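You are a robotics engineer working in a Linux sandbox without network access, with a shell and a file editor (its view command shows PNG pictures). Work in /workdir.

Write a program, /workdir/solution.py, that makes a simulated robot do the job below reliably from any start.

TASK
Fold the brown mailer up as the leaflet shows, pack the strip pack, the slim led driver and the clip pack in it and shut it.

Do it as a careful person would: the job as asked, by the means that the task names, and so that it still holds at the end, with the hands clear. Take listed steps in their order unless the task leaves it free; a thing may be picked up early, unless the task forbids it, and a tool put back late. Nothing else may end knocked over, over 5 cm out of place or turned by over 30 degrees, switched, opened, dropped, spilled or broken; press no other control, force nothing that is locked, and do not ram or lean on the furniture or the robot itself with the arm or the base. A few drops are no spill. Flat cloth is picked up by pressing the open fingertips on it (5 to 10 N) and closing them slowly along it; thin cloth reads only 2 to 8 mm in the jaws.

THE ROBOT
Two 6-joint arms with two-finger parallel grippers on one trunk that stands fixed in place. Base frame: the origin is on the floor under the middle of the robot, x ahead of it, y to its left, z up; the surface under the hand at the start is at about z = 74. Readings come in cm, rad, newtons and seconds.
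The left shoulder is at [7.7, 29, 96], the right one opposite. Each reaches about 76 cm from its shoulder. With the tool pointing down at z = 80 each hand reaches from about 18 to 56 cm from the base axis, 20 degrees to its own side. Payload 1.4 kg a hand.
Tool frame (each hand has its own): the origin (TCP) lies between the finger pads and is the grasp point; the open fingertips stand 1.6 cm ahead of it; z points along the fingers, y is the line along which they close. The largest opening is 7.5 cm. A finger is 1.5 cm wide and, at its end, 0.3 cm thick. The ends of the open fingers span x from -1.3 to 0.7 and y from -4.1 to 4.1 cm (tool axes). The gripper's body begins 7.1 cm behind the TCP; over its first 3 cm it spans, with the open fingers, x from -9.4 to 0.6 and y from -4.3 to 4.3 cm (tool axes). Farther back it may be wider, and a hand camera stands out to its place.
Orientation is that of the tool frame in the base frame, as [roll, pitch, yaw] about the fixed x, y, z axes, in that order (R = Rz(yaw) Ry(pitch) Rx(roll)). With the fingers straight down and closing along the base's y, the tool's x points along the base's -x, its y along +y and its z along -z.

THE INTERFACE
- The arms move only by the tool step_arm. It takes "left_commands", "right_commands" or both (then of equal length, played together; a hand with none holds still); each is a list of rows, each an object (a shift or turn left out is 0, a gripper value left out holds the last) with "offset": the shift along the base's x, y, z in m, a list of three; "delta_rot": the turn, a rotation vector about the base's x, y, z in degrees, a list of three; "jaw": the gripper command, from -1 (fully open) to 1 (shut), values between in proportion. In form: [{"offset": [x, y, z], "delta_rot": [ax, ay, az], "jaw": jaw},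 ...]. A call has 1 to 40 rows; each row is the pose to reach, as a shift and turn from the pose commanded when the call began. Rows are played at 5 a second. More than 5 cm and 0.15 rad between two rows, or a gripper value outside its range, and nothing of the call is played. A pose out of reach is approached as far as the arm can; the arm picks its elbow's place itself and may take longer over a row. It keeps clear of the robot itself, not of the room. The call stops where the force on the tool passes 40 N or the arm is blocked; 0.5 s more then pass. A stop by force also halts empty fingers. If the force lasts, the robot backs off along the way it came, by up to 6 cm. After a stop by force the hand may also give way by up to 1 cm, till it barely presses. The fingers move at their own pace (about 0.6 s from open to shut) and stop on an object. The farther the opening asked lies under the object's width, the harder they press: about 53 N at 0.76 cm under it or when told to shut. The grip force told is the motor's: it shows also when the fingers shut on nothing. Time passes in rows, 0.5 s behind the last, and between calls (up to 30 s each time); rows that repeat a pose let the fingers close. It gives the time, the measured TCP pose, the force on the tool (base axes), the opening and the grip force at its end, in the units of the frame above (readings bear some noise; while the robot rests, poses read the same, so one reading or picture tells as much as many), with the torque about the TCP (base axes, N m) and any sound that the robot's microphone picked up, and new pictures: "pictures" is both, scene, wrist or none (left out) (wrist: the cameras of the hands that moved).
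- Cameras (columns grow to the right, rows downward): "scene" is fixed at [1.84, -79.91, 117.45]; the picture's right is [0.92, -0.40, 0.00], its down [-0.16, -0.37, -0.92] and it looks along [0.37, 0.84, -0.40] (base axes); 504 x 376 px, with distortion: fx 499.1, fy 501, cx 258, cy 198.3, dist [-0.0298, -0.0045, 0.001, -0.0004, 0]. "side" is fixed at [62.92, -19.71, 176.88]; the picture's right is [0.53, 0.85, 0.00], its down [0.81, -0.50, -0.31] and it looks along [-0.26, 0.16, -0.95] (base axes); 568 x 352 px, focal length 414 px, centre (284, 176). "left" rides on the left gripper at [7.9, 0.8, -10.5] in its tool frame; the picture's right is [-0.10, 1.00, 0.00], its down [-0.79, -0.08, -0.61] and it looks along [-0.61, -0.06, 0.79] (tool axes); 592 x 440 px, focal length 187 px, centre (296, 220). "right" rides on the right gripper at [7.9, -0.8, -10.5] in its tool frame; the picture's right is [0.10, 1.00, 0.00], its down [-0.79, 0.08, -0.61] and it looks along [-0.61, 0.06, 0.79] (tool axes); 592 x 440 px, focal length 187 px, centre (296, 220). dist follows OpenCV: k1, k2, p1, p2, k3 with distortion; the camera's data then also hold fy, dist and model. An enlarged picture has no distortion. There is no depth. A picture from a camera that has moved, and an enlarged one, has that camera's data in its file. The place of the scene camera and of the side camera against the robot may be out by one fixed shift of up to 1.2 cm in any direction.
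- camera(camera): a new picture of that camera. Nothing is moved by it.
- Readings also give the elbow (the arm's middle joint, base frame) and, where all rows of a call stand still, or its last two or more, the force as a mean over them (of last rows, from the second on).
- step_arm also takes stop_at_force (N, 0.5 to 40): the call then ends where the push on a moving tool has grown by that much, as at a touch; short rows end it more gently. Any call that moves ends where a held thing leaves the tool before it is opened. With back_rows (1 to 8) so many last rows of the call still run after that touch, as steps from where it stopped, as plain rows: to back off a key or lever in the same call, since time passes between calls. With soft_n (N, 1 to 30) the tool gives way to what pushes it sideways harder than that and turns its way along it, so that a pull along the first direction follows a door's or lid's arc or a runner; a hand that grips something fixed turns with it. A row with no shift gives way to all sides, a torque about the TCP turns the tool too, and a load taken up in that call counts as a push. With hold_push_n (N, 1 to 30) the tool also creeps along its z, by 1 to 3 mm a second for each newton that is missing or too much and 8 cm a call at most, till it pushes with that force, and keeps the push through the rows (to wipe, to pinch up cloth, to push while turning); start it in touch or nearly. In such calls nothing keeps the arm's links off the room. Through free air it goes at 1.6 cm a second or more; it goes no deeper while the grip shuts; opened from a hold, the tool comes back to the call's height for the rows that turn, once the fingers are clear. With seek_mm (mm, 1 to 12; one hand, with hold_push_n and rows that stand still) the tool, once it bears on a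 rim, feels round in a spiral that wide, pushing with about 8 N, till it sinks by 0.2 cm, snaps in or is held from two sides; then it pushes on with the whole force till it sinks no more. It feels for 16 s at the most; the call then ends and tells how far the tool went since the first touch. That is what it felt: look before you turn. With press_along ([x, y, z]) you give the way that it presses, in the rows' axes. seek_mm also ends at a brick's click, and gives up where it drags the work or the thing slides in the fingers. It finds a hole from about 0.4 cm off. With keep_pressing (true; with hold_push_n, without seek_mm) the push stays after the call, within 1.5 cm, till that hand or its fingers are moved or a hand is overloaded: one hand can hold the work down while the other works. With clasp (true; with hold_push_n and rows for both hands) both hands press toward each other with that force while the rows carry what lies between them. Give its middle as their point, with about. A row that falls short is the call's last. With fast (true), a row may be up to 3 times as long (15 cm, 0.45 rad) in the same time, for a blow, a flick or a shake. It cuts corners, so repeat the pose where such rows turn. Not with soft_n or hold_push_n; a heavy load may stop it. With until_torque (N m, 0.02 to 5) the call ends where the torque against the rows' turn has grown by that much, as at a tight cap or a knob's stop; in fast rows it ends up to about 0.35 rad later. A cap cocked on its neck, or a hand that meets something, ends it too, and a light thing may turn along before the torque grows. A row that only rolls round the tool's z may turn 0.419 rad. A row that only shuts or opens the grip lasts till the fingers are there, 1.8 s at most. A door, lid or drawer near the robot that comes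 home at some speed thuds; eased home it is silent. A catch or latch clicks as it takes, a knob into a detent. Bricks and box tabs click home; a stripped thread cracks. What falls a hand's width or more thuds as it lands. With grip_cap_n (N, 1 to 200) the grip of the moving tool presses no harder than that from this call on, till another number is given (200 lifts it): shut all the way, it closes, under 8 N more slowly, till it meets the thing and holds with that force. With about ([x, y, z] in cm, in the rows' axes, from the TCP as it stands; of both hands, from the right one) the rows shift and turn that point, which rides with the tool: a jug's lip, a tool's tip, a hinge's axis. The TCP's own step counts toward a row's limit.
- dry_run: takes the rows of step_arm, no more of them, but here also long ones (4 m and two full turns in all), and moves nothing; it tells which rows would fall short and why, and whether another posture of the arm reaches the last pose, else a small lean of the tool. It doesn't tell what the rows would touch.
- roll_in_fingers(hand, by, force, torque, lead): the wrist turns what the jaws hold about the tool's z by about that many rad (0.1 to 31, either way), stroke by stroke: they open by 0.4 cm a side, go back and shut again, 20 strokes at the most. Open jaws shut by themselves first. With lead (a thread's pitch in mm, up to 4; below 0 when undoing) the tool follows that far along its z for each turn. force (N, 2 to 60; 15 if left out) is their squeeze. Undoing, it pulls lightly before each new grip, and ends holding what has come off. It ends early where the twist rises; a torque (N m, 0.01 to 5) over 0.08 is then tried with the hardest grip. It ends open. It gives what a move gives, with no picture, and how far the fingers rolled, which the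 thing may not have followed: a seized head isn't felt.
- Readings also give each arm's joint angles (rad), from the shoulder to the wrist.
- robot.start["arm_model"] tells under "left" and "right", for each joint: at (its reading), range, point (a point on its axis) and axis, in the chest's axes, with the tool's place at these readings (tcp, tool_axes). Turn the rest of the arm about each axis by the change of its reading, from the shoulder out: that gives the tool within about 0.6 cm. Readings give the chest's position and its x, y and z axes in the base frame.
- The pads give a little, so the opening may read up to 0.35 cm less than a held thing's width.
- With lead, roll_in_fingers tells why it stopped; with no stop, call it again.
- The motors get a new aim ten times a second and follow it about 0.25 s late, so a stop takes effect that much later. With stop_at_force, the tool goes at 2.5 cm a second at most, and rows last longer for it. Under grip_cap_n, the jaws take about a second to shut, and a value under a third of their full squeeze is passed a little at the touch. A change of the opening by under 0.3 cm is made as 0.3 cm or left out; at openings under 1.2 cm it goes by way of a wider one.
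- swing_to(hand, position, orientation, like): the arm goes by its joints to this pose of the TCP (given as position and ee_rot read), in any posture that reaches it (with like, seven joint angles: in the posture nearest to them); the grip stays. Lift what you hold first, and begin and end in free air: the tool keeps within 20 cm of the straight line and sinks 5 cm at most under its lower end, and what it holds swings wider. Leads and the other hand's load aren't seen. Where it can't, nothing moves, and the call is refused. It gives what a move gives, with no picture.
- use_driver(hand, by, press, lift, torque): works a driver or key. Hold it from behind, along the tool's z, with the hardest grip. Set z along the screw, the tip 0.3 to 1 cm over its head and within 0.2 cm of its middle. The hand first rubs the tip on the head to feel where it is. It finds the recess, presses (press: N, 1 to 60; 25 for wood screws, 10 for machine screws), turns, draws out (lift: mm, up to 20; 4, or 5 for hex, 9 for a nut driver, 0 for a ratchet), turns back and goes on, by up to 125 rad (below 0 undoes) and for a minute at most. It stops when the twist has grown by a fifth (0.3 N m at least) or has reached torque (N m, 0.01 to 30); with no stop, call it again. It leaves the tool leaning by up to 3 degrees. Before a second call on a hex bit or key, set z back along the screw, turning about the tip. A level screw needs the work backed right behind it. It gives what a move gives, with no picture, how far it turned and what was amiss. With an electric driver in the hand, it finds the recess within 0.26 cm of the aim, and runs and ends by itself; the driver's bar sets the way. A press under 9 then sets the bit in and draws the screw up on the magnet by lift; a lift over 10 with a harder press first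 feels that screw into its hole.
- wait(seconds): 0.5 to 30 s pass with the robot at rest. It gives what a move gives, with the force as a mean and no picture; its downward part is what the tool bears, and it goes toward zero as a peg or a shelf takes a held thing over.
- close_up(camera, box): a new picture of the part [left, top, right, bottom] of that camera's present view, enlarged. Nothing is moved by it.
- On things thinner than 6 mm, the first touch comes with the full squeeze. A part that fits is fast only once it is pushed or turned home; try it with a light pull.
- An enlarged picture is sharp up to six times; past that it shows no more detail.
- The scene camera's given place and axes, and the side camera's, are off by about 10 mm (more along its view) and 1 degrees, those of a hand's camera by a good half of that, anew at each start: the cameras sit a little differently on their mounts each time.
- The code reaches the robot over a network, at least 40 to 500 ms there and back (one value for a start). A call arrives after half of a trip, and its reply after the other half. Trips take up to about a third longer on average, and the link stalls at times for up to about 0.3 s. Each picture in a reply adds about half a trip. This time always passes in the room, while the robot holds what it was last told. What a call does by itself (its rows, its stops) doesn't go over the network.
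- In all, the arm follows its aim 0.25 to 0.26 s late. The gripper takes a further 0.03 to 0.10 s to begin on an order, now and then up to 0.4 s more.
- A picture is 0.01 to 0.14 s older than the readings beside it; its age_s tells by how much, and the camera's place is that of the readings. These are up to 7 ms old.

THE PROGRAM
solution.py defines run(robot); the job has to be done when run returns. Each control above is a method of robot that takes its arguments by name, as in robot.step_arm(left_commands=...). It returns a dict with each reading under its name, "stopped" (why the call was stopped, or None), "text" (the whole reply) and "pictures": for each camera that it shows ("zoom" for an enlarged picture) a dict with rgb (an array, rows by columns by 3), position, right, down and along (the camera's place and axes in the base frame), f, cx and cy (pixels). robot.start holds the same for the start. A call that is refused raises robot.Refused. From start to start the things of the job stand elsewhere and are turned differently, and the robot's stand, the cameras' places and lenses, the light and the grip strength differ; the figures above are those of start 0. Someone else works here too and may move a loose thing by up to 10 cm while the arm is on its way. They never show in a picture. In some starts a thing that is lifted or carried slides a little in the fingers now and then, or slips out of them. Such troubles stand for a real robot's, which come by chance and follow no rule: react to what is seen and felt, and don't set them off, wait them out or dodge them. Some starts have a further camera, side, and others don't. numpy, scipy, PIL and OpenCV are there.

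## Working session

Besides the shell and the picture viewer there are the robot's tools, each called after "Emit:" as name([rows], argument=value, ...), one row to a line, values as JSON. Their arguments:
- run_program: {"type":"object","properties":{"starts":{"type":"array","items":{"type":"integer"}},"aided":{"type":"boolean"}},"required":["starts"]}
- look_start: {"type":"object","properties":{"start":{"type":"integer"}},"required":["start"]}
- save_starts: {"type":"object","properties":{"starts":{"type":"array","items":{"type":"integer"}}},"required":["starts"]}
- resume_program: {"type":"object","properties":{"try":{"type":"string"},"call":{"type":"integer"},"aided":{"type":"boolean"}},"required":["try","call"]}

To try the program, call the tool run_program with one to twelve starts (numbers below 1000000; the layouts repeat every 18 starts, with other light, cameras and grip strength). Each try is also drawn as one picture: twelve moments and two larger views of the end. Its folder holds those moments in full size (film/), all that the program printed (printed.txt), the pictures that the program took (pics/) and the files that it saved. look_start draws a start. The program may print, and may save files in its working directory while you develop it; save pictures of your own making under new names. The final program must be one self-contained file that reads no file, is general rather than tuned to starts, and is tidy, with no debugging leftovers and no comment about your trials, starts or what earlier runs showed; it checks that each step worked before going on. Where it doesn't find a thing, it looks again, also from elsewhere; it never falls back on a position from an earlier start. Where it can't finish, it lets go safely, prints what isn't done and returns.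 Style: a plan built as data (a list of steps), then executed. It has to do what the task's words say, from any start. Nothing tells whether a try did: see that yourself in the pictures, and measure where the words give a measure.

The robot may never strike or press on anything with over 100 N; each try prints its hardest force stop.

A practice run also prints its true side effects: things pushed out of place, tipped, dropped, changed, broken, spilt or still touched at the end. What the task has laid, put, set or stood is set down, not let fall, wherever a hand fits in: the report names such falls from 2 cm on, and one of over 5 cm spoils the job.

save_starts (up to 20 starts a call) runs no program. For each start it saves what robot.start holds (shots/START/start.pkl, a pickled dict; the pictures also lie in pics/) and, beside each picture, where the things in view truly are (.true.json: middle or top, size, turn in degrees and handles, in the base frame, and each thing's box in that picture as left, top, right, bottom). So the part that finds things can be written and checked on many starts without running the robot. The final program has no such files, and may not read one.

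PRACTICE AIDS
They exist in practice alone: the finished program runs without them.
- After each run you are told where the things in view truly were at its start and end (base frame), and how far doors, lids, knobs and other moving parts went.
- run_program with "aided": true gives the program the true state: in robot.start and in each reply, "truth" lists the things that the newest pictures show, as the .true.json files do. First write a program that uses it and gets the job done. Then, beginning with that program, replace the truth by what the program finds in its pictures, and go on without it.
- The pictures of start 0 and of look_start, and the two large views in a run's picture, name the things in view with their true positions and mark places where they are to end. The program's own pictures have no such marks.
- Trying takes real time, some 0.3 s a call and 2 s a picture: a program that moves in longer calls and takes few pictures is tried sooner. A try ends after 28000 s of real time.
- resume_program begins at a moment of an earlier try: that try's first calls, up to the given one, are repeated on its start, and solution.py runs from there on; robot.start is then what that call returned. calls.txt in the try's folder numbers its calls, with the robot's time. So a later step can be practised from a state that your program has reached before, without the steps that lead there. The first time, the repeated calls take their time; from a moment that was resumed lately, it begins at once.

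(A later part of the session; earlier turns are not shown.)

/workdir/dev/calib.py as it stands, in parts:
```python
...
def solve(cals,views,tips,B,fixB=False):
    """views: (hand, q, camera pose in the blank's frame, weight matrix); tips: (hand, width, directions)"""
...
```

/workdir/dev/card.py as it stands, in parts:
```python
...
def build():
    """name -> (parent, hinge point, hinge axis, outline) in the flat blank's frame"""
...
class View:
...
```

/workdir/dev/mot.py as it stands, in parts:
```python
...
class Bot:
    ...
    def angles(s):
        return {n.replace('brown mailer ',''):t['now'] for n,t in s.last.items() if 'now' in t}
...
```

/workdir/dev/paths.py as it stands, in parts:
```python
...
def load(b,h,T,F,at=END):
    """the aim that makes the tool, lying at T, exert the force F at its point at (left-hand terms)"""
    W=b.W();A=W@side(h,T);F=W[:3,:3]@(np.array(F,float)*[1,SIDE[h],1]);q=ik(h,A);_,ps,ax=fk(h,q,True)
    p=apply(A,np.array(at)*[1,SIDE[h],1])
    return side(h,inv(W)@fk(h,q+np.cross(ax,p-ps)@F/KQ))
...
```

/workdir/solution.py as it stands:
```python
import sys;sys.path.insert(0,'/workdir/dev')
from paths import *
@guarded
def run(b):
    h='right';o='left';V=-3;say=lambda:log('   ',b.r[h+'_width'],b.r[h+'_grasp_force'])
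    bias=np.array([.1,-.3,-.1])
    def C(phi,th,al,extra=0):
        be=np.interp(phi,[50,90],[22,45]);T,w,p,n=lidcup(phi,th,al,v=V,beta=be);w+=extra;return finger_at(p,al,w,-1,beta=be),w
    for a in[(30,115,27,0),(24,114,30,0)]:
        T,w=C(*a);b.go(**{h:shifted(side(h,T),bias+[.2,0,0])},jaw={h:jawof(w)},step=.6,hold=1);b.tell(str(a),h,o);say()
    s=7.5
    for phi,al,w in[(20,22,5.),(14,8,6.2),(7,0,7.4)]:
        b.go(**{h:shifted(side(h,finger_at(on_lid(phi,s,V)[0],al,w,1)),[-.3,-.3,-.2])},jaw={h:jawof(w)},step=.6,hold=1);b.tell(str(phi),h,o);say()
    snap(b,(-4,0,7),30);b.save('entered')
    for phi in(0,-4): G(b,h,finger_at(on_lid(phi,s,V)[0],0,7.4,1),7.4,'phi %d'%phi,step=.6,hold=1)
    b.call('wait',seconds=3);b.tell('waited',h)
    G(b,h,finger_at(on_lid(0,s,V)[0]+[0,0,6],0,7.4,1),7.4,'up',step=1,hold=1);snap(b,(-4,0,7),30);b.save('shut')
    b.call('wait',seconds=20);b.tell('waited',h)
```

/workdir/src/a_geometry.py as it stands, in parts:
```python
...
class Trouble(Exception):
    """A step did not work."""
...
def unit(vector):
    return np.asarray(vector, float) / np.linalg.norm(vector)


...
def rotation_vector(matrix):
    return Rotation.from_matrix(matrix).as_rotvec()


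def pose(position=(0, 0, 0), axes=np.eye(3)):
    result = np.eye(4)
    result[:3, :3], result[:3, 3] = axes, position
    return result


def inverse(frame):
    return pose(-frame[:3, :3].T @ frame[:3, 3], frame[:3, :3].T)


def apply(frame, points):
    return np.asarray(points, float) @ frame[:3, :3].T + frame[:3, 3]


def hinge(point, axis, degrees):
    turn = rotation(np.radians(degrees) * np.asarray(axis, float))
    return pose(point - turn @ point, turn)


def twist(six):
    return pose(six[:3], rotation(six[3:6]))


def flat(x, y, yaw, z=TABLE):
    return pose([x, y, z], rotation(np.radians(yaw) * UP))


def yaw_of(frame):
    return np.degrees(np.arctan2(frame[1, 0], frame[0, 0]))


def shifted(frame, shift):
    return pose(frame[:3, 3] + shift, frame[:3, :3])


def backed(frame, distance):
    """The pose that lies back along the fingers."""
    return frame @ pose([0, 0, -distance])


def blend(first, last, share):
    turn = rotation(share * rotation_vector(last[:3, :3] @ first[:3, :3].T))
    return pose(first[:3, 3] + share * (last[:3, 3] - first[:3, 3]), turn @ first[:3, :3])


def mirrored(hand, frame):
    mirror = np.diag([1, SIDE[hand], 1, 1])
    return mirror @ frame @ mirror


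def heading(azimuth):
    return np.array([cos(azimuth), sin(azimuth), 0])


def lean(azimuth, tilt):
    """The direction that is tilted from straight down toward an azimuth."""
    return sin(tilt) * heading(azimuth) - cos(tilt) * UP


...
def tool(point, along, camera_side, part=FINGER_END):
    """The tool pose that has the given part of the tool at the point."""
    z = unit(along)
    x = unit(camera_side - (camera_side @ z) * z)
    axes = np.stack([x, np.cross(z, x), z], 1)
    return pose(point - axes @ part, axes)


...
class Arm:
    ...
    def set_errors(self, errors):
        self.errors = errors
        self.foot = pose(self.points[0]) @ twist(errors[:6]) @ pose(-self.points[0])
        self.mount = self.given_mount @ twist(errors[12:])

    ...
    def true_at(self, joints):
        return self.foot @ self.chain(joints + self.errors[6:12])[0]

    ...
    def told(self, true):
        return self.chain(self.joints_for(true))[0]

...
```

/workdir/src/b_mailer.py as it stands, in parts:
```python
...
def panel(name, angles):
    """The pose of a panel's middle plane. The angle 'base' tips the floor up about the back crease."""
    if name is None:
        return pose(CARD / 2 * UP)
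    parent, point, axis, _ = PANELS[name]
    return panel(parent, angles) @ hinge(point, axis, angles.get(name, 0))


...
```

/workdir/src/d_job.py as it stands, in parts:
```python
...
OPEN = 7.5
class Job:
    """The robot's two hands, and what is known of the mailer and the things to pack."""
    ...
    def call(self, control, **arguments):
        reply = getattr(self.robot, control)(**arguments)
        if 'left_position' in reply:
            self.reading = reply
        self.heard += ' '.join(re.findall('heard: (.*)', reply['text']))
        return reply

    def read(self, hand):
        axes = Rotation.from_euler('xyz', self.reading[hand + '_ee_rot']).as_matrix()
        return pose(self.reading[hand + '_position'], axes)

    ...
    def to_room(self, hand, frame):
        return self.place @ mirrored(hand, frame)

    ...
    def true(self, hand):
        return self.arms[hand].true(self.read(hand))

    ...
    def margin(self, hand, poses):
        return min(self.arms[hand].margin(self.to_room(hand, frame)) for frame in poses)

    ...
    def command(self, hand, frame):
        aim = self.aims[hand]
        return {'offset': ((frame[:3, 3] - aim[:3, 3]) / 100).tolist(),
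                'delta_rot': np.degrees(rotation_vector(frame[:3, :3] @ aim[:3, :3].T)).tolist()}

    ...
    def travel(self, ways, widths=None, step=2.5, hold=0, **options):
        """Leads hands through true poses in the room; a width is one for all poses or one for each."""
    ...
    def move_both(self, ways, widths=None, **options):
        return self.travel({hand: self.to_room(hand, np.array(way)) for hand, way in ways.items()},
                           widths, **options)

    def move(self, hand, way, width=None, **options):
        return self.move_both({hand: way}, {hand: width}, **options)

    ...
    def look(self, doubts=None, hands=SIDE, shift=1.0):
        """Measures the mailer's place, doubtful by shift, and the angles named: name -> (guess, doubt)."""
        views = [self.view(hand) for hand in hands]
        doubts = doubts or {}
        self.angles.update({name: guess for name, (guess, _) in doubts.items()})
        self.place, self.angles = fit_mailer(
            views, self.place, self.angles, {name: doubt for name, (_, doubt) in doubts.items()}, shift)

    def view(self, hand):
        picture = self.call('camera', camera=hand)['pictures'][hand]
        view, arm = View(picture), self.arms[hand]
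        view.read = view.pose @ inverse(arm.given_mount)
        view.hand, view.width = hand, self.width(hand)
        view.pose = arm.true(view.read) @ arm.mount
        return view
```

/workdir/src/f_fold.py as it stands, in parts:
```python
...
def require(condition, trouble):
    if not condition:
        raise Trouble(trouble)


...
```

View /workdir/tmp/a.png

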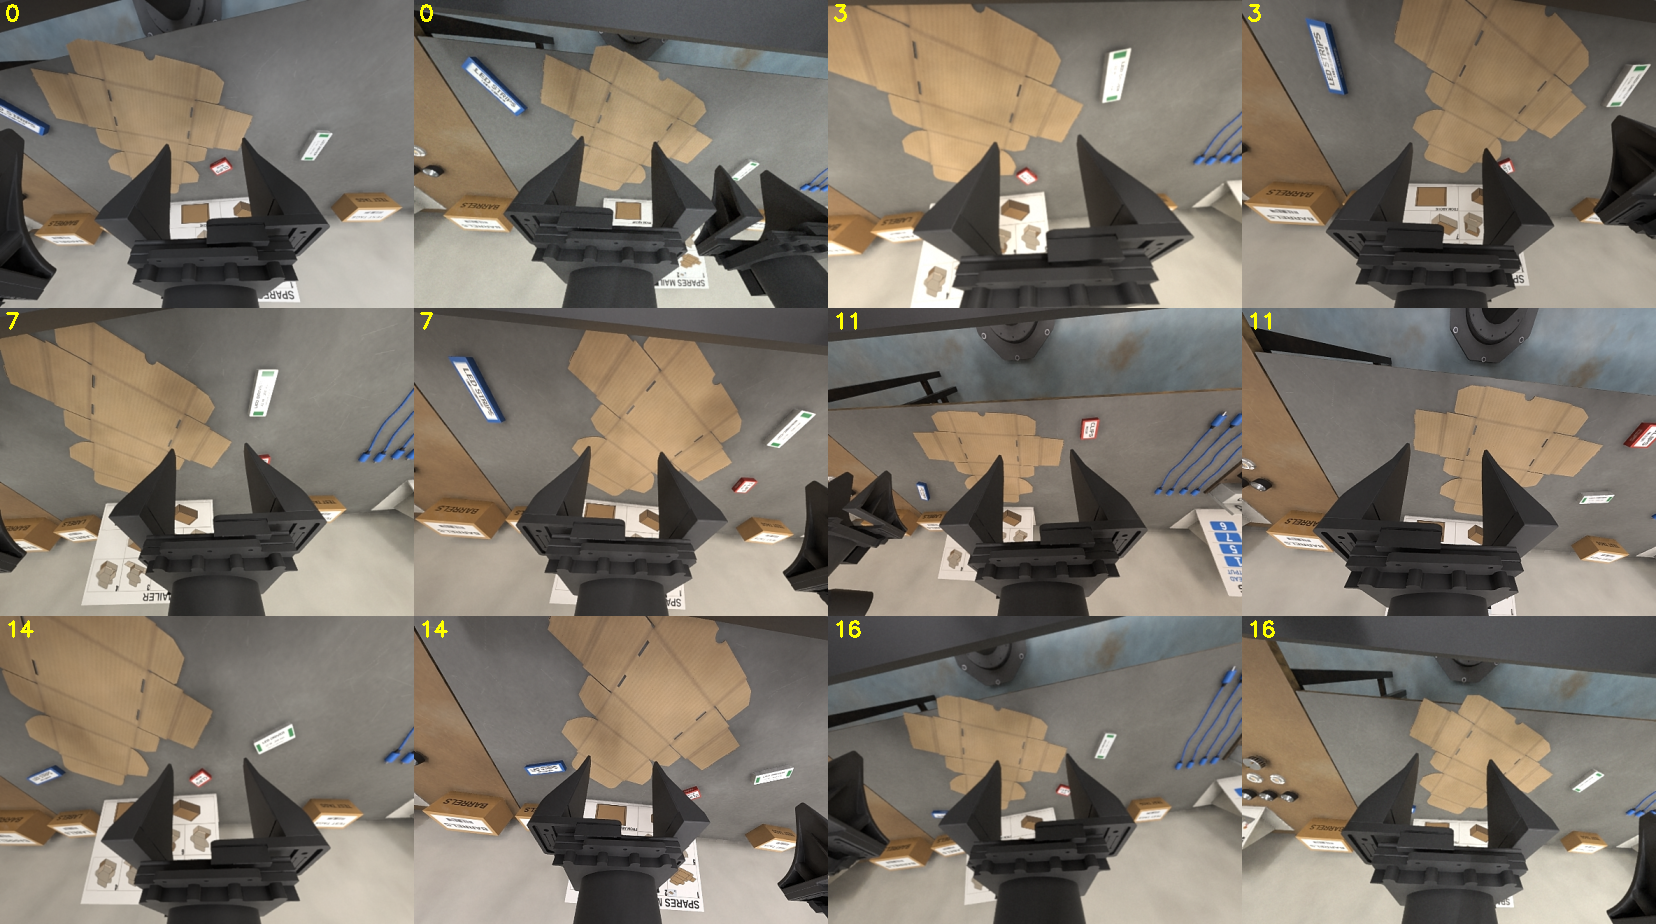

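```bash
cd /workdir && python3 - <<'E'
import sys;sys.path.insert(0,'dev')
from rig import *
import json
tiles=[]
for s in range(18):
    st=pickle.load(open(f'shots/{s}/start.pkl','rb'));o=[]
    for h in SIDE:
        v=View(st['pictures'][h]);T={t['name']:t for t in json.load(open(f'shots/{s}/pics/000_{h}.true.json'))['things']}
        im=v.rgb.astype(float);g=im[405:,270:320].reshape(-1,3).mean(0);im=im*g.mean()/g;lum=im.mean(2);hue=(im[...,0]-im[...,2])/(lum+8)
        top=(slice(0,200),slice(None));hue=hue[top];lum=lum[top];c=(hue>.27)&(lum>50);gg=(np.abs(hue)<.25)&(lum>60)
        o+=[round(float(np.median(hue[c])),2) if c.any() else None,round(float(np.median(hue[gg])),2),round(g.mean())]
        for n in('strip pack','slim led driver','clip pack'):
            if n in T and 'box' in T[n] and s in(0,3,4,6,7,9,11,14) and (h=='right')==(n=='strip pack'):
                l,t,r,b=T[n]['box'];cx,cy=int((l+r)/2),int((t+b)/2);im=cv2.copyMakeBorder(v.rgb[...,::-1],60,60,60,60,0)[cy+10:cy+110,cx+10:cx+110]
                tiles.append(cv2.resize(im,(200,200),interpolation=cv2.INTER_CUBIC))
    print(s,o,end='; ')
tiles+=[tiles[0]*0]*(-len(tiles)%8)
cv2.imwrite('tmp/a.png',np.vstack([np.hstack(tiles[i:i+8]) for i in range(0,len(tiles),8)]))
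E
```

```text
0 [0.41, 0.05, 46, 0.39, 0.01, 62]; 1 [0.41, 0.04, 47, 0.39, 0.02, 40]; 2 [0.35, -0.01, 49, 0.39, 0.03, 50]; 3 [0.42, 0.06, 59, 0.41, 0.04, 41]; 4 [0.39, 0.03, 49, 0.39, 0.04, 44]; 5 [0.39, -0.03, 51, 0.39, -0.04, 55]; 6 [0.4, 0.05, 49, 0.39, 0.03, 45]; 7 [0.4, 0.04, 52, 0.4, 0.05, 57]; 8 [0.38, 0.02, 50, 0.4, 0.04, 65]; 9 [0.41, 0.04, 55, 0.4, 0.03, 45]; 10 [0.38, -0.03, 44, 0.39, -0.06, 40]; 11 [0.36, -0.1, 38, 0.39, -0.04, 48]; 12 [0.39, 0.04, 48, 0.4, 0.03, 48]; 13 [0.37, -0.07, 39, 0.39, 0.04, 58]; 14 [0.4, 0.04, 39, 0.4, 0.04, 49]; 15 [0.41, 0.06, 52, 0.39, 0.04, 63]; 16 [0.37, -0.05, 35, 0.41, -0.03, 63]; 17 [0.41, 0.05, 59, 0.42, 0.06, 47]; 
```

View /workdir/tmp/a.png

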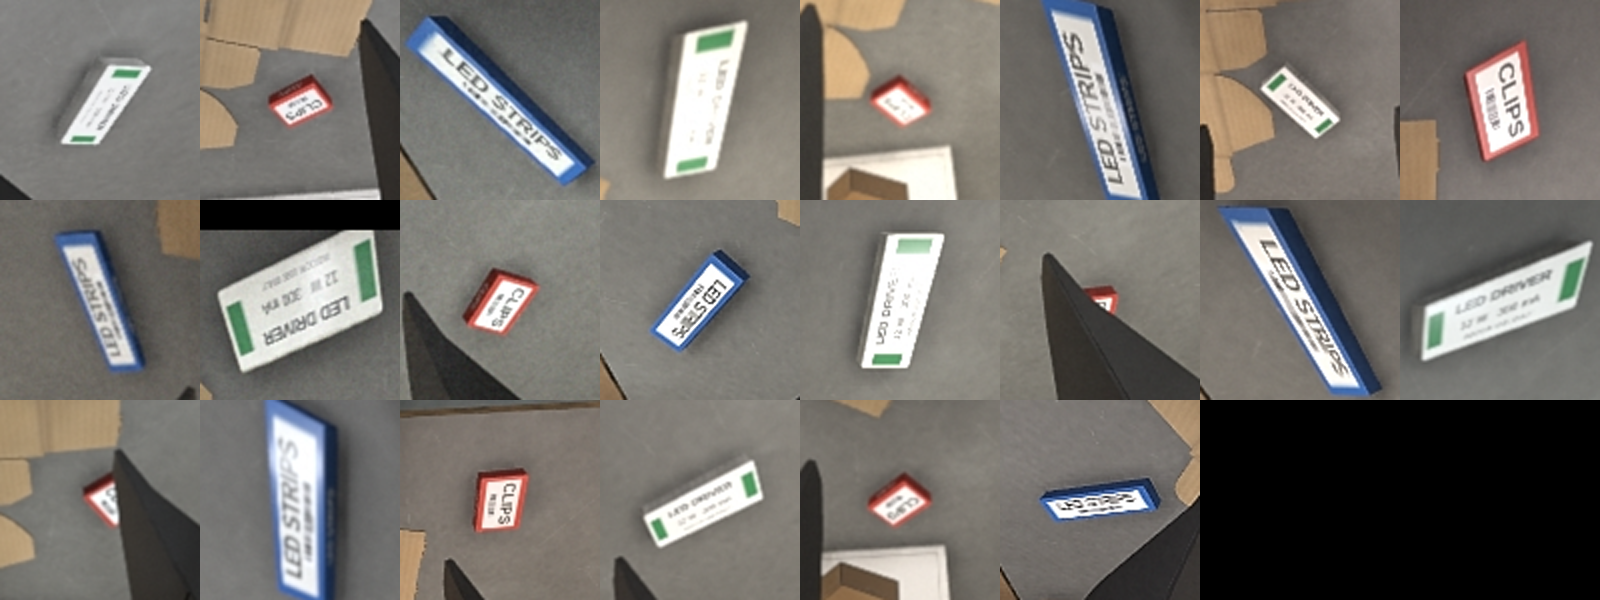

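```bash
cd /workdir/src && cat > c_vision.py <<'E'
# ----------------------------------------------------------------------------------- seeing

CARD_HUE = 0.24
FINGER_CORNER = (0.42, 0.16, 1.6)  # the corner of a fingertip that the hand's camera sees foremost


class View:
    """A picture of a hand's camera, with its colours balanced on the grey gripper."""

    def __init__(self, picture):
        left, _, right = np.linalg.svd(np.stack([picture['right'], picture['down'], picture['along']], 1))
        self.pose = pose(picture['position'], left @ right)
        self.focus, self.centre = picture['f'], np.array([picture['cx'], picture['cy']]) - 0.5
        rgb = picture['rgb'].astype(np.float32)
        column = int(self.centre[0])
        grey = rgb[-35:, column - 25:column + 25].mean((0, 1))
        self.rgb = rgb * (grey.mean() / grey)
        self.light = self.rgb.mean(2)
        self.warmth = self.rgb[..., 0] - self.rgb[..., 2]
        self.hue = self.warmth / (self.light + 8)
        self.gripper = np.zeros_like(self.light)

    def pixels(self, points, camera=None):
        seen = apply(inverse(self.pose if camera is None else camera), points)
        return self.focus * seen[..., :2] / np.maximum(seen[..., 2:], 0.5) + self.centre

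    def on_level(self, pixels, height):
        rays = np.c_[(pixels - self.centre) / self.focus, np.ones(len(pixels))] @ self.pose[:3, :3].T
        return self.pose[:3, 3] + rays * ((height - self.pose[2, 3]) / np.minimum(rays[:, 2:], -0.05))

    def mark_gripper(self, hand_pose, width):
        """Notes which pixels the hand itself covers."""
        parts = [[(x, y, z) for x in (-9.6, 0.9) for y in (-4.7, 4.7) for z in (-6.2, -13)]]
        for sign in (-1, 1):
            parts.append([(x, sign * (width / 2 + y), z) for x, thick, z in (
                (-0.6, 0.4, 1.8), (0.8, 0.4, 1.8), (-9.6, 2.7, -5), (0.8, 2.7, -5), (0.8, 2.7, -6.6))
                for y in (-0.1, thick)])
        for part in parts:
            corners = self.pixels(apply(hand_pose, part)).round().astype(np.int32)
            cv2.fillConvexPoly(self.gripper, cv2.convexHull(corners), 1)


def sample(image, pixels):
    """An image's values at a table of pixel positions; not a number outside of it."""
    pixels = pixels.astype(np.float32)
    return cv2.remap(image, pixels[..., 0], pixels[..., 1], cv2.INTER_LINEAR, borderValue=np.nan)


def draw_blank():
    """A map of the flat blank at 10 cells a cm: the number of the panel, or -1."""
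    chart = np.full((700, 700), -1, np.int32)
    for number, (*_, outline) in enumerate(PANELS.values()):
        cv2.fillPoly(chart, [(outline[:, ::-1] * 10 + 350).round().astype(np.int32)], number)
    return chart


def trace_outlines():
    """Points half a cm apart round each panel: the panel's number, the point, the way out."""
    rows = []
    for number, (*_, outline) in enumerate(PANELS.values()):
        sense = np.sign(cv2.contourArea(outline.astype(np.float32), True))
        for start, end in zip(outline, np.roll(outline, -1, 0)):
            count, along = round(2 * np.linalg.norm(end - start)), unit(end - start)
            rows += [[number, *(start + (end - start) * (k + 0.5) / count), 0, sense * along[1], -sense * along[0], 0]
                     for k in range(count)]
    rows = np.array(rows)
    return rows[:, 0].astype(int), rows[:, 1:4], rows[:, 4:]


BLANK = draw_blank()
EDGE_PANEL, EDGE_POINT, EDGE_OUT = trace_outlines()
# For each crease, the edge points that turn with it.
TURNS_WITH = {name: EDGE_PANEL == number for number, name in enumerate(PANELS)}
for _name in reversed(PANELS):
    if PANELS[_name][0]:
        TURNS_WITH[PANELS[_name][0]] = TURNS_WITH[PANELS[_name][0]] | TURNS_WITH[_name]


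def panel_at(points):
    cells = np.clip(np.round(points[..., :2] * 10 + 350), 0, 699).astype(int)
    return BLANK[cells[..., 0], cells[..., 1]]


def first_hit(frames, eye, points):
    """Where the rays from the eye first meet a panel, as a share of the way to their points."""
    start = np.einsum('pij,pi->pj', frames[:, :3, :3], eye - frames[:, :3, 3])[:, None]
    rays = (points - eye) @ frames[:, :3, :3]
    share = -start[..., 2] / np.where(np.abs(rays[..., 2]) < 1e-6, 1e-6, rays[..., 2])
    hit = (share > 0) & (panel_at(start + share[..., None] * rays) == np.arange(len(frames))[:, None])
    return np.where(hit, share, np.inf).min(0)


class Contour:
    """The edges of the mailer that a camera should see against the room."""

    def __init__(self, view, camera, frames):
        eye, axes = camera[:3, 3], frames[EDGE_PANEL, :3, :3]
        points = np.einsum('nij,nj->ni', axes, EDGE_POINT) + frames[EDGE_PANEL, :3, 3]
        out, normal = np.einsum('nij,nj->ni', axes, EDGE_OUT), axes[..., 2]
        distance = np.linalg.norm(eye - points, axis=1)
        facing = np.sum((eye - points) * normal, 1) / distance
        across = np.cross(points - eye, np.cross(normal, out))
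        across *= (np.sign(np.sum(across * out, 1)) / np.linalg.norm(across, axis=1))[:, None]
        seen = (np.abs(facing) > 0.15) & (apply(inverse(camera), points)[:, 2] > 2)
        seen &= first_hit(frames, eye, points - 0.2 * out) > 0.99
        for gap in (0.3, 0.7):
            seen &= np.isinf(first_hit(frames, eye, points + gap * across))
        points = points + CARD / 2 * np.sign(facing)[:, None] * normal
        pixels = view.pixels(points, camera)
        seen &= sample(view.gripper, pixels[None])[0] == 0
        self.index, self.points, self.pixels = np.nonzero(seen)[0], points[seen], pixels[seen]
        along = view.pixels(self.points + 0.01 * np.cross(normal, out)[seen], camera) - self.pixels
        self.normals = along[:, ::-1] * [1, -1] / np.linalg.norm(along, axis=1, keepdims=True)
        outward = view.pixels(self.points + 0.01 * across[seen], camera) - self.pixels
        self.normals *= np.sign(np.sum(outward * self.normals, 1))[:, None]
        # How many pixels an edge moves outward for each cm that its point moves.
        slope = -np.sum(self.normals * (self.pixels - view.centre), 1)
        depth = apply(inverse(camera), self.points)[:, 2:]
        self.gradient = np.c_[view.focus * self.normals, slope] / depth @ camera[:3, :3].T

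    def turning(self, point, axis):
        return np.sum(self.gradient * np.cross(axis, self.points - point), 1)

    def search(self, view, reach):
        """How far outward the card ends in the picture at each point; not a number where it doesn't."""
        steps = np.arange(-np.ceil(reach.max()) - 3, np.ceil(reach.max()) + 3.1, 0.5)
        line = self.pixels[:, None] + steps[:, None] * self.normals[:, None]
        warmth, light, hue, gripper = (sample(image, line) for image in (view.warmth, view.light, view.hue, view.gripper))
        inner, outer, steps = np.s_[:, :-12], np.s_[:, 12:], steps[6:-6]
        fits = (hue[inner] > CARD_HUE) & (hue[outer] < hue[inner] - 0.17) & (light[outer] > 0.4 * light[inner])
        fits &= (gripper[outer] == 0) & (np.abs(steps) <= reach[:, None])
        drop = np.nan_to_num(warmth[:, 4:-8] - warmth[:, 8:-4])
        best = np.clip((fits * drop * np.exp(-0.5 * (steps / reach[:, None]) ** 2)).argmax(1), 1, len(steps) - 2)
        before, peak, after = (drop[np.arange(len(best)), best + k] for k in (-1, 0, 1))
        fine = np.clip(0.5 * (before - after) / np.minimum(before - 2 * peak + after, -1e-6), -0.5, 0.5)
        return np.where(fits[np.arange(len(best)), best] & (peak > 7), steps[best] + fine / 2, np.nan)


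class Fit:
    """The mailer's place and angles, and the cameras' poses, that bring its edges onto the pictures'."""

    def __init__(self, views, place, angles, doubts, shift, camera_doubt=(0.1, 0.004)):
        self.views, self.start = views, (place, angles)
        self.spread = np.r_[shift, shift, 3 * shift, [doubts.get(name, 0.3 if name == 'base' else 1) for name in PANELS],
                            np.tile(np.repeat(camera_doubt, 3), len(views))]
        self.set_state(np.zeros(len(self.spread)))
        for narrowing in (1, 1, 0.6, 0.4, 0.25, 0.15, 0.08, 0.04, 0):
            self.improve(narrowing)

    def set_state(self, state):
        self.state = state
        self.place = self.start[0] @ flat(*state[:3], 0)
        self.angles = {name: self.start[1][name] + change for name, change in zip(PANELS, state[3:])}
        self.cameras = [view.pose @ twist(six) for view, six in zip(self.views, state[3 + len(PANELS):].reshape(-1, 6))]

    def improve(self, narrowing):
        frames = np.array([self.place @ panel(name, self.angles) for name in PANELS])
        slopes, misses, reaches, self.contours = [np.zeros((0, len(self.state)))], [[]], [[]], []
        for number, (view, camera) in enumerate(zip(self.views, self.cameras)):
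            contour = Contour(view, camera, frames)
            if not len(contour.index):
                continue
            slope = np.zeros((len(contour.index), len(self.state)))
            slope[:, :2] = contour.gradient @ self.start[0][:3, :2]
            slope[:, 2] = contour.turning(self.place[:3, 3], np.radians(UP))
            for column, (name, (_, point, axis, _)), frame in zip(slope.T[3:], PANELS.items(), frames):
                column[:] = TURNS_WITH[name][contour.index] * contour.turning(
                    apply(frame, point), np.radians(frame[:3, :3] @ axis))
            first = 3 + len(PANELS) + 6 * number
            slope[:, first:first + 3] = -contour.gradient @ camera[:3, :3]
            slope[:, first + 3:first + 6] = -np.transpose([contour.turning(camera[:3, 3], axis) for axis in camera[:3, :3].T])
            reach = np.clip(2.5 * narrowing * np.linalg.norm(slope * self.spread, axis=1), 3, 45)
            contour.miss = contour.search(view, reach)
            found = np.isfinite(contour.miss)
            slopes.append(slope[found]), misses.append(contour.miss[found]), reaches.append(reach[found])
            self.contours.append(contour)
        slope, miss, reach = np.concatenate(slopes), np.concatenate(misses), np.concatenate(reaches)
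        change = np.zeros(len(self.state))
        for _ in range(4):
            weight = 1 / (1 + (5 * (miss - slope @ change) / reach) ** 2) / (reach / 3) ** 2
            self.information = slope.T @ (slope * weight[:, None]) + np.diag(self.spread ** -2)
            change = np.linalg.solve(self.information, slope.T @ (weight * miss) - self.state / self.spread ** 2)
        self.set_state(self.state + change)
        self.matches = int(np.sum(np.abs(miss - slope @ change) < 1.2))
        self.support = self.matches / max(1, sum(len(contour.index) for contour in self.contours))


def fit_mailer(views, place, angles, doubts, shift):
    fit = Fit(views, place, angles, doubts, shift)
    return fit.place, {**angles, **{name: fit.angles[name] for name in doubts}}


def find_blank(views):
    """The rough place of the flat blank, and how well it matches."""
    grid = np.stack(np.meshgrid(np.arange(-20, 100.0), np.arange(-70, 70.0), [TABLE], indexing='ij'), -1)[:, :, 0]
    chart = 0
    for view in views:
        pixels = view.pixels(grid)
        known = (sample(view.gripper, pixels) == 0) & (apply(inverse(view.pose), grid)[..., 2] > 2)
        chart = chart + known * np.where(sample(view.hue, pixels) > CARD_HUE, 1, -1).astype(np.float32)
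    cells = np.stack(np.meshgrid(np.arange(-36, 37), np.arange(-36, 37), [0], indexing='ij'), -1)[:, :, 0]
    best = (-np.inf,)
    for yaw in range(-180, 180, 3):
        shape = (panel_at(apply(flat(0, 0, -yaw), cells)) >= 0).astype(np.float32)
        template = 2 * shape - cv2.dilate(shape, np.ones((9, 9)))
        _, score, _, (column, row) = cv2.minMaxLoc(cv2.matchTemplate(chart, template, cv2.TM_CCORR))
        best = max(best, (score / np.abs(template).sum() / len(views), *grid[row + 36, column + 36, :2], yaw))
    return flat(*best[1:]), best[0]


def find_fingertips(view, hand_pose, width):
    """The pixels of both fingertips, or None if they don't stand out."""
    found = []
    for sign in (-1, 1):
        corner = np.add(FINGER_CORNER, width / 2 * V) * [1, sign, 1]
        tip, root = view.pixels(apply(hand_pose, [corner, corner + [0, 0.2 * sign, -2.5]]))
        along = (root - tip) / 100
        across = along[::-1] * [-1, 1]
        patch = tip + np.arange(-110, 176)[:, None, None] * along + np.arange(-110, 110)[:, None] * across
        image = sample(view.light, patch)
        dark, light = np.percentile(image[-48:], 8), np.median(image[:95])
        if not light > 1.6 * dark + 10:
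            return None
        _, labels = cv2.connectedComponents((image < (dark + light) / 2).astype(np.uint8))
        rows, columns = np.nonzero(labels == np.bincount(labels[-1][labels[-1] > 0], minlength=1).argmax())
        near = (rows > rows.min() + 4) & (rows < rows.min() + 12)
        if rows.min() == 0 or not near.any():
            return None
        found.append(patch[rows.min(), round(columns[near].mean())])
    return np.array(found)


# Length, width, height; and which colour channel stands out on each.
THINGS = {'strip pack': ((12.2, 3.2, 1.6), 2), 'slim led driver': ((8.8, 3.8, 1.8), 1), 'clip pack': ((5.6, 4.2, 1.7), 0)}


def corners_of(name, levels=(0, 1)):
    return np.array([(x, y, z) for x in (-0.5, 0.5) for y in (-0.5, 0.5) for z in levels]) * THINGS[name][0]


def find_thing(view, name, level=TABLE):
    """The pose of the middle of a thing's underside, or None if it isn't wholly in view."""
    size, channel = THINGS[name]
    rgb = cv2.GaussianBlur(view.rgb, (0, 0), 0.6)
    lead = (rgb[..., channel] - np.delete(rgb, channel, 2).max(2)) / (view.light + 15)
    coloured = lead > (0.4, 0.12, 0.17)[channel]
    ground = cv2.medianBlur(np.clip(view.light, 0, 255).astype(np.uint8), 151)
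    white = (view.light > 0.5 * (ground + np.minimum(1.9 * ground, 250))) & (view.hue < CARD_HUE)
    count, labels = cv2.connectedComponents((coloured | white).astype(np.uint8))
    # The driver's sides look like the table, so that only its top counts.
    corners = corners_of(name, (1,) if channel == 1 else (0, 1))
    ways = np.array([heading(azimuth)[:2] for azimuth in range(0, 360, 15)])
    best, least = None, 0.22
    for label in np.nonzero(np.bincount(labels[coloured], minlength=count) > 12)[0]:
        pixels = np.argwhere(labels == label)[:, ::-1].astype(float)
        top = view.on_level(pixels, level + size[2])
        middle, sides, yaw = cv2.minAreaRect(top[:, :2].astype(np.float32))
        if not (0.7 < max(sides) / size[0] < 1.7 and 0.7 < min(sides) / size[1] < 2.2):
            continue
        extent = (pixels @ ways.T).max(0) + 0.3
        scale = np.linalg.norm(top.mean(0) - view.pose[:3, 3]) / view.focus
        for turn in (0, 90):
            fit = least_squares(lambda at: (view.pixels(apply(flat(*at, level), corners)) @ ways.T).max(0) - extent,
                                [*middle, yaw + turn], x_scale=[1, 1, 10], loss='soft_l1')
            miss = scale * np.sqrt(np.mean(fit.fun ** 2))
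            if miss < least:
                best, least = flat(*fit.x, level), miss
    return best


def is_bare_table(view, points):
    pixels = view.pixels(points)[None]
    light, colour = sample(view.light, pixels)[0], np.ptp(sample(view.rgb, pixels)[0], axis=1)
    usual = np.median(light)
    bare = (np.abs(light - usual) < 0.3 * usual) & (colour < 0.2 * usual) & (sample(view.gripper, pixels)[0] == 0)
    return bare.mean() > 0.99


E
python3 - <<'E'
s=open('d_job.py').read()
s=s.replace("""        view.read = view.pose @ inverse(arm.given_mount)
        view.hand, view.width = hand, self.width(hand)
        view.pose = arm.true(view.read) @ arm.mount
        return view
""","""        view.pose = self.true(hand) @ arm.mount
        view.mark_gripper(self.true(hand), self.width(hand))
        return view
""")
open('d_job.py','w').write(s)
E
cat > d_setup.py <<'E'
# ---------------------------------------------------------- finding the blank, calibrating

# From the middle of the blank: ahead, outward, up; azimuth and tilt of the fingers; roll.
CALIBRATION_POSES = ((0, 14, 16, 0, 10, 0), (6, 12, 9, -50, 35, 60), (-2, 17, 7, -80, 40, -50),
                     (8, 10, 14, -20, 25, -60), (2, 13, 8, -10, 5, 60), (10, 17, 11, -60, 45, 10),
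                     (0, 10, 6, -40, 20, -10))


def look_for_blank(job):
    for x, y in ((34, 14), (42, 22), (30, 26)):
        job.travel({hand: mirrored(hand, tool([x, y, TABLE + 22], -UP, -U)) for hand in SIDE},
                   dict.fromkeys(SIDE, OPEN), step=4, hold=1)
        job.place, score = find_blank([job.view(hand) for hand in SIDE])
        if score > 0.45:
            return
    raise Trouble('the blank was not found')


def solve_errors(job, cameras, fingertips):
    """Fits both arms' errors and the blank's place to the camera poses and fingertips that were seen."""
    start = job.place

    def misses(state):
        job.place = start @ flat(*state[36:], 0)
        for arm, errors in zip(job.arms.values(), state[:36].reshape(2, 18)):
            arm.set_errors(errors)
        views = []
        for arm, joints, camera, weight in cameras:
            error = inverse(job.place @ camera) @ arm.true_at(joints) @ arm.mount
            views.append(weight @ np.r_[error[:3, 3], rotation_vector(error[:3, :3])])
        return views

    def costs(state):
        terms = [miss / (1 + miss @ miss / 40) ** 0.25 for miss in misses(state)]
        for arm, width, rays in fingertips:
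            tips = apply(inverse(arm.mount), np.add(FINGER_CORNER, width / 2 * V) * [[1, -1, 1], [1, 1, 1]])
            terms.append((tips[:, :2] / tips[:, 2:] - rays).ravel() / 0.0015)
        return np.concatenate(terms + [state / np.r_[Arm.SPREAD, Arm.SPREAD, 10, 10, 30]])

    first = np.concatenate([arm.errors for arm in job.arms.values()] + [np.zeros(3)])
    return np.linalg.norm(np.reshape(misses(least_squares(costs, first, max_nfev=8).x), (-1, 6)), axis=1)


def calibrate(job):
    """Views of the flat blank from many postures tell where hands and cameras truly are."""
    for _ in range(3):
        look_for_blank(job)
        middle = flat(np.clip(job.place[0, 3], 33, 40), job.place[1, 3] / 2, 0)
        cameras, fingertips = [], []
        for u, v, z, azimuth, tilt, roll in CALIBRATION_POSES:
            axes = hinge(np.zeros(3), heading(azimuth - 90), tilt) @ flat(0, 0, roll, 0) @ tool(UP, -UP, -U)
            job.travel({hand: middle @ mirrored(hand, pose([u, v, z], axes[:3, :3])) for hand in SIDE}, step=4, hold=2)
            for hand, arm in job.arms.items():
                view = job.view(hand)
                fit = Fit([view], job.place, job.angles, dict.fromkeys(PANELS, 0.01), 0.001, (1.5, 0.07))
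                if fit.matches > 100 and fit.support > 0.6:
                    doubt = np.linalg.inv(fit.information[-6:, -6:]) + np.diag(np.repeat([0.05, 0.003], 3) ** 2)
                    cameras.append((arm, arm.joints(job.read(hand)), inverse(job.place) @ fit.cameras[0],
                                    np.linalg.cholesky(np.linalg.inv(doubt)).T))
                tips = find_fingertips(view, job.true(hand), job.width(hand))
                if tips is not None:
                    fingertips.append((arm, job.width(hand), (tips - view.centre) / view.focus))
            misses = solve_errors(job, cameras, fingertips)
        if np.sum(misses < 8) >= 12:
            return
    raise Trouble('the views of the blank did not agree')


E
cat > g_pack.py <<'E'
# ---------------------------------------------------------------------------------- packing

SQUEEZE = 20
# Where each thing goes (u, v), and the tilt and slant that keep the hand clear of walls and lid.
BERTHS = {'slim led driver': (2.8, -3.05, 22, 22), 'clip pack': (2.8, 4.75, 22, 10), 'strip pack': (-1.1, 0, -3, 15)}


def hand_for(place):
    return 'left' if place[1, 3] > -4 else 'right'


def look_for_thing(job, name, near=None):
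    """Looks from above where the thing was last, then over the whole table."""
    spots = [(36, 30), (36, -30), (48, 18), (48, -34), (48, 38), (34, 12), (34, -12), (32, 44), (32, -44)]
    for x, y in ([near[:2, 3]] if near is not None else []) + spots:
        hand = hand_for(flat(x, y, 0))
        job.travel({hand: tool([np.clip(x, 32, 48), y, TABLE + 22], -UP, -U)}, {hand: OPEN}, step=4, hold=1)
        view = job.view(hand)
        for other in THINGS:
            place = find_thing(view, other)
            if place is not None and (other == name or other not in job.things):
                job.things[other] = place
                if other == name:
                    return
    raise Trouble(f'the {name} was not found')


def find_things(job):
    for name in THINGS:
        if name not in job.things:
            look_for_thing(job, name)


def thing_grip(turn, slant, tilt=0):
    """A grip from above in a thing's own frame; with no turn, the fingers close across its width."""
    along = cos(slant) * lean(90, tilt) + sin(slant) * U
    return flat(0, 0, turn, 0) @ tool([0, 0, 0.2 + 0.6 * sin(slant) + 2.4 * abs(sin(tilt))], along, -U, (-0.2, 0, 1.6))


def choose_grip(job, hand, name, grips):
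    """The first of the grips (turn, slant, tilt) that the hand can reach, or None."""
    for grip in grips:
        frame = job.things[name] @ thing_grip(*grip)
        outermost = apply(frame, [(-9.4, 0, -6), (9, 0, -12)])[:, 0].max()
        if min(job.arms[hand].margin(backed(frame, back)) for back in (0, 8)) > 0.12 and outermost < max(frame[0, 3] + 6, 56):
            reply = job.call('dry_run', **{hand + '_commands': [job.command(hand, job.arms[hand].told(frame))]})
            if 'short' not in reply['text']:
                return grip
    return None


def pick(job, hand, name, grips):
    """Takes a thing, after a last look at it. Gives the hand's pose in the thing's frame, or None."""
    for _ in range(4):
        grip = choose_grip(job, hand, name, grips)
        if grip is None:
            return None
        place, held = job.things[name], thing_grip(*grip)
        width = THINGS[name][0][0 if grip[0] % 180 else 1]
        job.travel({hand: [shifted(backed(place @ held, 8), 8 * UP), backed(place @ held, 8)]}, {hand: OPEN}, step=4, hold=1)
        seen = find_thing(job.view(hand), name)
        if seen is None:
            look_for_thing(job, name, place)
            continue
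        job.things[name] = seen = seen @ flat(0, 0, 180 * (seen[:2, 0] @ place[:2, 0] < 0), 0)
        if np.linalg.norm(seen[:3, 3] - place[:3, 3]) > 2.5 or seen[:2, 0] @ place[:2, 0] < cos(15):
            continue
        job.travel({hand: [backed(seen @ held, 3), seen @ held]}, {hand: min(OPEN, width + 2.2)}, step=1.5, hold=1)
        job.travel({hand: seen @ held}, {hand: 0}, hold=5, grip_cap_n=SQUEEZE)
        if abs(job.width(hand) - width) < 0.6:
            got = (inverse(seen @ flat(0, 0, grip[0], 0)) @ job.true(hand))[:3, 3] - thing_grip(0, *grip[1:])[:3, 3]
            return thing_grip(*grip[:2]) @ pose() if grip[2] else flat(0, 0, grip[0], 0) @ shifted(
                thing_grip(0, grip[1]), got * [1, 0, 1])
        job.travel({hand: backed(seen @ held, 8)}, {hand: OPEN})
    raise Trouble(f'the {name} could not be picked up')


def release(job, hand, way_out):
    job.travel({hand: job.arms[hand].true(job.aims[hand])}, {hand: job.width(hand) + 1}, hold=3, grip_cap_n=200)
    job.travel({hand: way_out})


def in_the_way(job, name):
    """Whether a thing lies where the blank or the hands will pass."""
    corners = apply(job.things[name], corners_of(name, (0,)))
    near_blank = any((panel_at(apply(inverse(blend(job.place, flat(38, 0, 0), share)), corners + 2 * heading(azimuth))) >= 0).any()
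                     for share in np.linspace(0, 1, 6) for azimuth in range(0, 360, 45))
    return near_blank or ((np.abs(corners[:, 1]) < 30) & (corners[:, 0] > 21) & (corners[:, 0] < 64)).any()


def packing_grips(name):
    return [(turn, BERTHS[name][3], 0) for turn in (0, 180)]


def find_parking(job, hand, name):
    job.travel({hand: tool([42, 34 * SIDE[hand], TABLE + 22], -UP, -U)}, {hand: OPEN}, step=4, hold=1)
    view = job.view(hand)
    length, width, _ = THINGS[name][0]
    area = [(x, y, 0) for x in np.arange(-length / 2 - 2, length / 2 + 2.1, 0.5) for y in np.arange(-3.5, 3.6, 0.5) * (width + 6) / 7]
    spots = sorted((flat(x, y * SIDE[hand], 0) for x in range(30, 51, 2) for y in range(33, 48, 2)),
                   key=lambda spot: np.hypot(spot[0, 3] - 40, 1.5 * (abs(spot[1, 3]) - 35)))
    for spot in spots:
        if is_bare_table(view, apply(spot, area)):
            return spot
    raise Trouble(f'there is no room to set the {name} aside')


def set_aside(job, name):
    """Moves a thing out of the way, to where it can be taken for packing."""
    for _ in range(4):
        hand = hand_for(job.things[name])
        if not in_the_way(job, name) and choose_grip(job, hand, name, packing_grips(name)):
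            return
        spot = find_parking(job, hand, name)
        turns = (0, 180, 90, 270) if THINGS[name][0][0] < 6 else (0, 180)
        held = pick(job, hand, name, [(turn, slant, tilt) for tilt in (0, 8, -8, 15, -15)
                                      for slant in (15, 30, 0, 42) for turn in turns])
        require(held is not None, f'the {name} is out of reach')
        spot = max((spot, spot @ flat(0, 0, 180, 0)), key=lambda place: job.arms[hand].margin(place @ held))
        job.travel({hand: [shifted(job.true(hand), 3 * UP), shifted(spot @ held, 3 * UP)]})
        if job.width(hand) > 1:
            job.travel({hand: spot @ held}, step=1, hold=1)
        release(job, hand, backed(spot @ held, 8))
        look_for_thing(job, name, spot)
    raise Trouble(f'the {name} could not be set aside')


def pack(job, name):
    u, v, tilt, slant = BERTHS[name]
    for _ in range(4):
        hand = hand_for(job.things[name])
        job.move(hand, shifted(LOOKOUT, [0, 12, 0]), step=4)
        held = pick(job, hand, name, packing_grips(name))
        require(held is not None, f'the {name} is out of reach')
        lowest = CARD + 0.05 + THINGS[name][0][1] / 2 * abs(sin(tilt))
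        lying = hinge([u, 0, lowest], -V, tilt) @ flat(u, v, -90 * SIDE[hand], lowest)
        lying = lying @ flat(0, 0, 180 * (held[0, 0] > 0), 0)
        berth = mirrored(hand, lying @ held)
        over = shifted(berth, 8.5 * -lean(0, tilt))
        job.travel({hand: shifted(job.true(hand), 3 * UP)})
        job.move(hand, [pose([over[0, 3], 21, 5.5], over[:3, :3]), pose([over[0, 3], 19, over[2, 3]], over[:3, :3]), over])
        if job.width(hand) > 1:
            job.move(hand, berth, step=1.2, hold=1)
            release(job, hand, job.to_room(hand, over))
            job.move(hand, LOOKOUT, step=4)
            job.look({'back': (90, 2), 'front': (90, 2)})
            return
        job.move(hand, LOOKOUT, step=4)
        look_for_thing(job, name, job.things[name])
    raise Trouble(f'the {name} could not be packed')


E
cat > i_plan.py <<'E'
# --------------------------------------------------------------------------------- the plan

def withdraw(job):
    job.move_both(dict.fromkeys(SIDE, shifted(LOOKOUT, [0, 5, 3])), dict.fromkeys(SIDE, OPEN), step=4)


PLAN = [
    ('find the blank', calibrate),
    ('find the things', find_things),
    *[(f'set the {name} aside', set_aside, name) for name in THINGS],
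    ('bring the blank near', bring_blank_near),
    ('raise the back wall', raise_back_wall),
    ('crease the back wall', crease_back_wall),
    ('raise the front wall', raise_front_wall),
    ('centre the mailer', centre_mailer),
    ('fold the right ears', fold_ears, 'right'),
    ('change hands', change_hands, 'right'),
    ('fold the left ears', fold_ears, 'left'),
    ('hold both walls', hold_both_walls, 'left'),
    ('lock the right side', lock_side, 'right'),
    ('hold the right side', hold_locked_side, 'right'),
    ('lock the left side', lock_side, 'left'),
    ('let go of the box', let_go_of_box, 'right'),
    *[(f'pack the {name}', pack, name) for name in BERTHS],
    ('hold the lid', hold_lid, 'left'),
    ('fold the tuck flap', fold_tuck, 'right'),
    ('fold the wings', fold_wings, 'right'),
    ('shut the lid', shut_lid, 'right'),
    ('withdraw', withdraw),
]


def run(robot):
    job = Job(robot)
    for number, (_, step, *arguments) in enumerate(PLAN):
        try:
            step(job, *arguments)
        except (Trouble, robot.Refused) as trouble:
            print(f'Stopped, because {trouble}. Not done:', ', '.join(title for title, *_ in PLAN[number:]))
            return
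E
cd /workdir && cat > build.py <<'E'
"""python3 build.py [final] [KEY=value ...]: joins src/*.py into solution.py (with the dev harness unless final)"""
import glob,sys
src=''.join(open(f).read() for f in sorted(glob.glob('/workdir/src/*.py')))
open('/workdir/dev/main.py','w').write(src)
if 'final' in sys.argv: open('/workdir/solution.py','w').write(src)
elif 'only' not in sys.argv:
    opts=dict(a.split('=',1) for a in sys.argv[1:] if '=' in a)
    open('/workdir/solution.py','w').write(src+'\n\nOPT=%r\n'%opts+open('/workdir/dev/harness.py').read())
E
python3 build.py only; cat > tmp/v1.py <<'E'
import sys,time,json,pickle;sys.path.insert(0,'/workdir/dev')
from main import *
lay=pickle.load(open('/workdir/tmp/lay.pkl','rb'));IT=pickle.load(open('/workdir/tmp/items.pkl','rb'))
for s in range(18):
    st=pickle.load(open(f'/workdir/shots/{s}/start.pkl','rb'));vs=[]
    for h in SIDE:
        v=View(st['pictures'][h]);v.mark_gripper(pose(st[h+'_position'],Rotation.from_euler('xyz',st[h+'_ee_rot']).as_matrix()),7.5);vs.append(v)
    t=time.time();P,sc=find_blank(vs);o=[s,round(sc,2),np.round(np.r_[P[:2,3],yaw_of(P)]-lay[s]).tolist(),round(time.time()-t,1)]
    for v in vs:
        t=time.time();f=Fit([v],P,dict.fromkeys(PANELS,0.),dict.fromkeys(PANELS,.01),.001,(1.5,.07));o+=[f.matches,round(f.support,2)]
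        v.pose=flat(*lay[s])@inverse(P)@f.cameras[0]
        for n in THINGS:
            p=find_thing(v,n)
            if p is not None: e=np.r_[p[:2,3],yaw_of(p)]-IT[s][n];e[2]=(e[2]+90)%180-90;o+=[n[:2],np.round(e,1).tolist()]
    print(*o,round(time.time()-t,1))
E
python3 tmp/v1.py
```

```text
0 0.75 [0.0, -0.0, 3.0] 0.2 287 0.98 sl [-0.1, -0.2, 2.2] cl [0.0, 0.1, 3.1] 261 0.96 st [-0.3, -0.7, -0.3] 0.2
1 0.76 [-0.0, 2.0, -1.0] 0.2 294 0.94 sl [-0.2, 0.5, 1.2] 276 0.86 st [-0.4, -0.5, -0.1] 0.1
2 0.66 [2.0, 2.0, -2.0] 0.1 227 0.94 260 0.93 st [0.2, -0.5, -0.2] sl [-0.6, -0.2, -2.0] 0.1
3 0.6 [1.0, -1.0, 1.0] 0.1 236 0.96 sl [-0.5, 0.3, 1.0] 272 0.96 st [0.3, -0.2, -0.1] sl [-0.4, 0.2, 1.8] 0.2
4 0.74 [0.0, -0.0, 1.0] 0.1 318 0.95 sl [0.6, 0.0, 0.5] cl [-0.3, -0.0, -0.7] 290 0.96 st [-0.4, -0.3, 0.2] sl [0.6, -0.0, 0.7] 0.1
5 0.62 [0.0, -2.0, -1.0] 0.1 269 0.97 sl [0.2, -0.3, 0.8] 243 0.96 st [-0.2, 0.1, -1.0] sl [0.1, -0.2, 1.2] 0.1
6 0.72 [-1.0, -0.0, 1.0] 0.1 238 0.98 cl [-0.2, 0.6, 2.6] 301 0.96 st [-0.4, -0.7, 0.3] sl [-0.4, 0.5, -2.5] 0.2
7 0.7 [0.0, 1.0, 3.0] 0.2 248 0.9 sl [0.3, -0.0, 1.4] 243 0.84 st [0.2, -0.3, -1.2] sl [0.3, -0.2, 2.3] 0.2
8 0.7 [1.0, 3.0, -0.0] 0.2 310 0.94 sl [-0.1, 0.5, -1.6] 286 0.96 st [-0.1, 0.1, -0.7] 0.2
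9 0.7 [-1.0, 2.0, -2.0] 0.2 301 0.98 sl [-0.2, 0.5, -0.7] 309 0.98 st [-0.2, -0.3, -1.0] 0.2
10 0.7 [-1.0, 1.0, -5.0] 0.1 267 0.97 311 0.98 st [0.6, -0.4, -1.5] sl [0.3, 0.2, 1.4] 0.2
11 0.57 [-0.0, 2.0, -4.0] 0.1 279 0.97 cl [-0.4, -0.3, -0.1] 258 0.96 sl [-0.2, 0.1, -2.0] 0.1
12 0.76 [1.0, 0.0, 1.0] 0.2 302 0.96 cl [0.6, -0.1, 0.5] 312 0.98 st [0.3, 0.1, -0.5] sl [0.0, 0.3, -2.1] 0.2
13 0.7 [1.0, -0.0, -3.0] 0.1 228 0.85 sl [0.2, -0.1, 1.1] 304 0.96 st [-0.1, -0.2, -0.5] sl [0.1, -0.2, -0.9] 0.2
14 0.67 [-0.0, 1.0, -1.0] 0.1 244 0.98 sl [0.5, 0.1, 0.1] cl [0.5, -0.0, -0.6] 238 0.95 st [0.3, -0.5, 0.1] sl [0.4, -0.1, -0.4] 0.2
15 0.67 [0.0, 4.0, 1.0] 0.1 308 0.98 sl [-0.4, 0.4, -0.4] 300 0.97 st [-0.4, -0.7, 0.3] 0.2
16 0.59 [1.0, 1.0, 1.0] 0.1 287 0.95 sl [-0.1, -0.4, 1.8] 292 0.98 sl [-0.2, -0.7, 1.3] 0.1
17 0.77 [-1.0, 0.0, 2.0] 0.2 276 0.97 st [-0.4, -0.2, -0.7] sl [-0.1, 0.0, 1.0] cl [-0.3, 0.1, -0.8] 249 0.94 st [-0.2, -0.2, 0.6] sl [-0.2, -0.2, 0.2] 0.2
```

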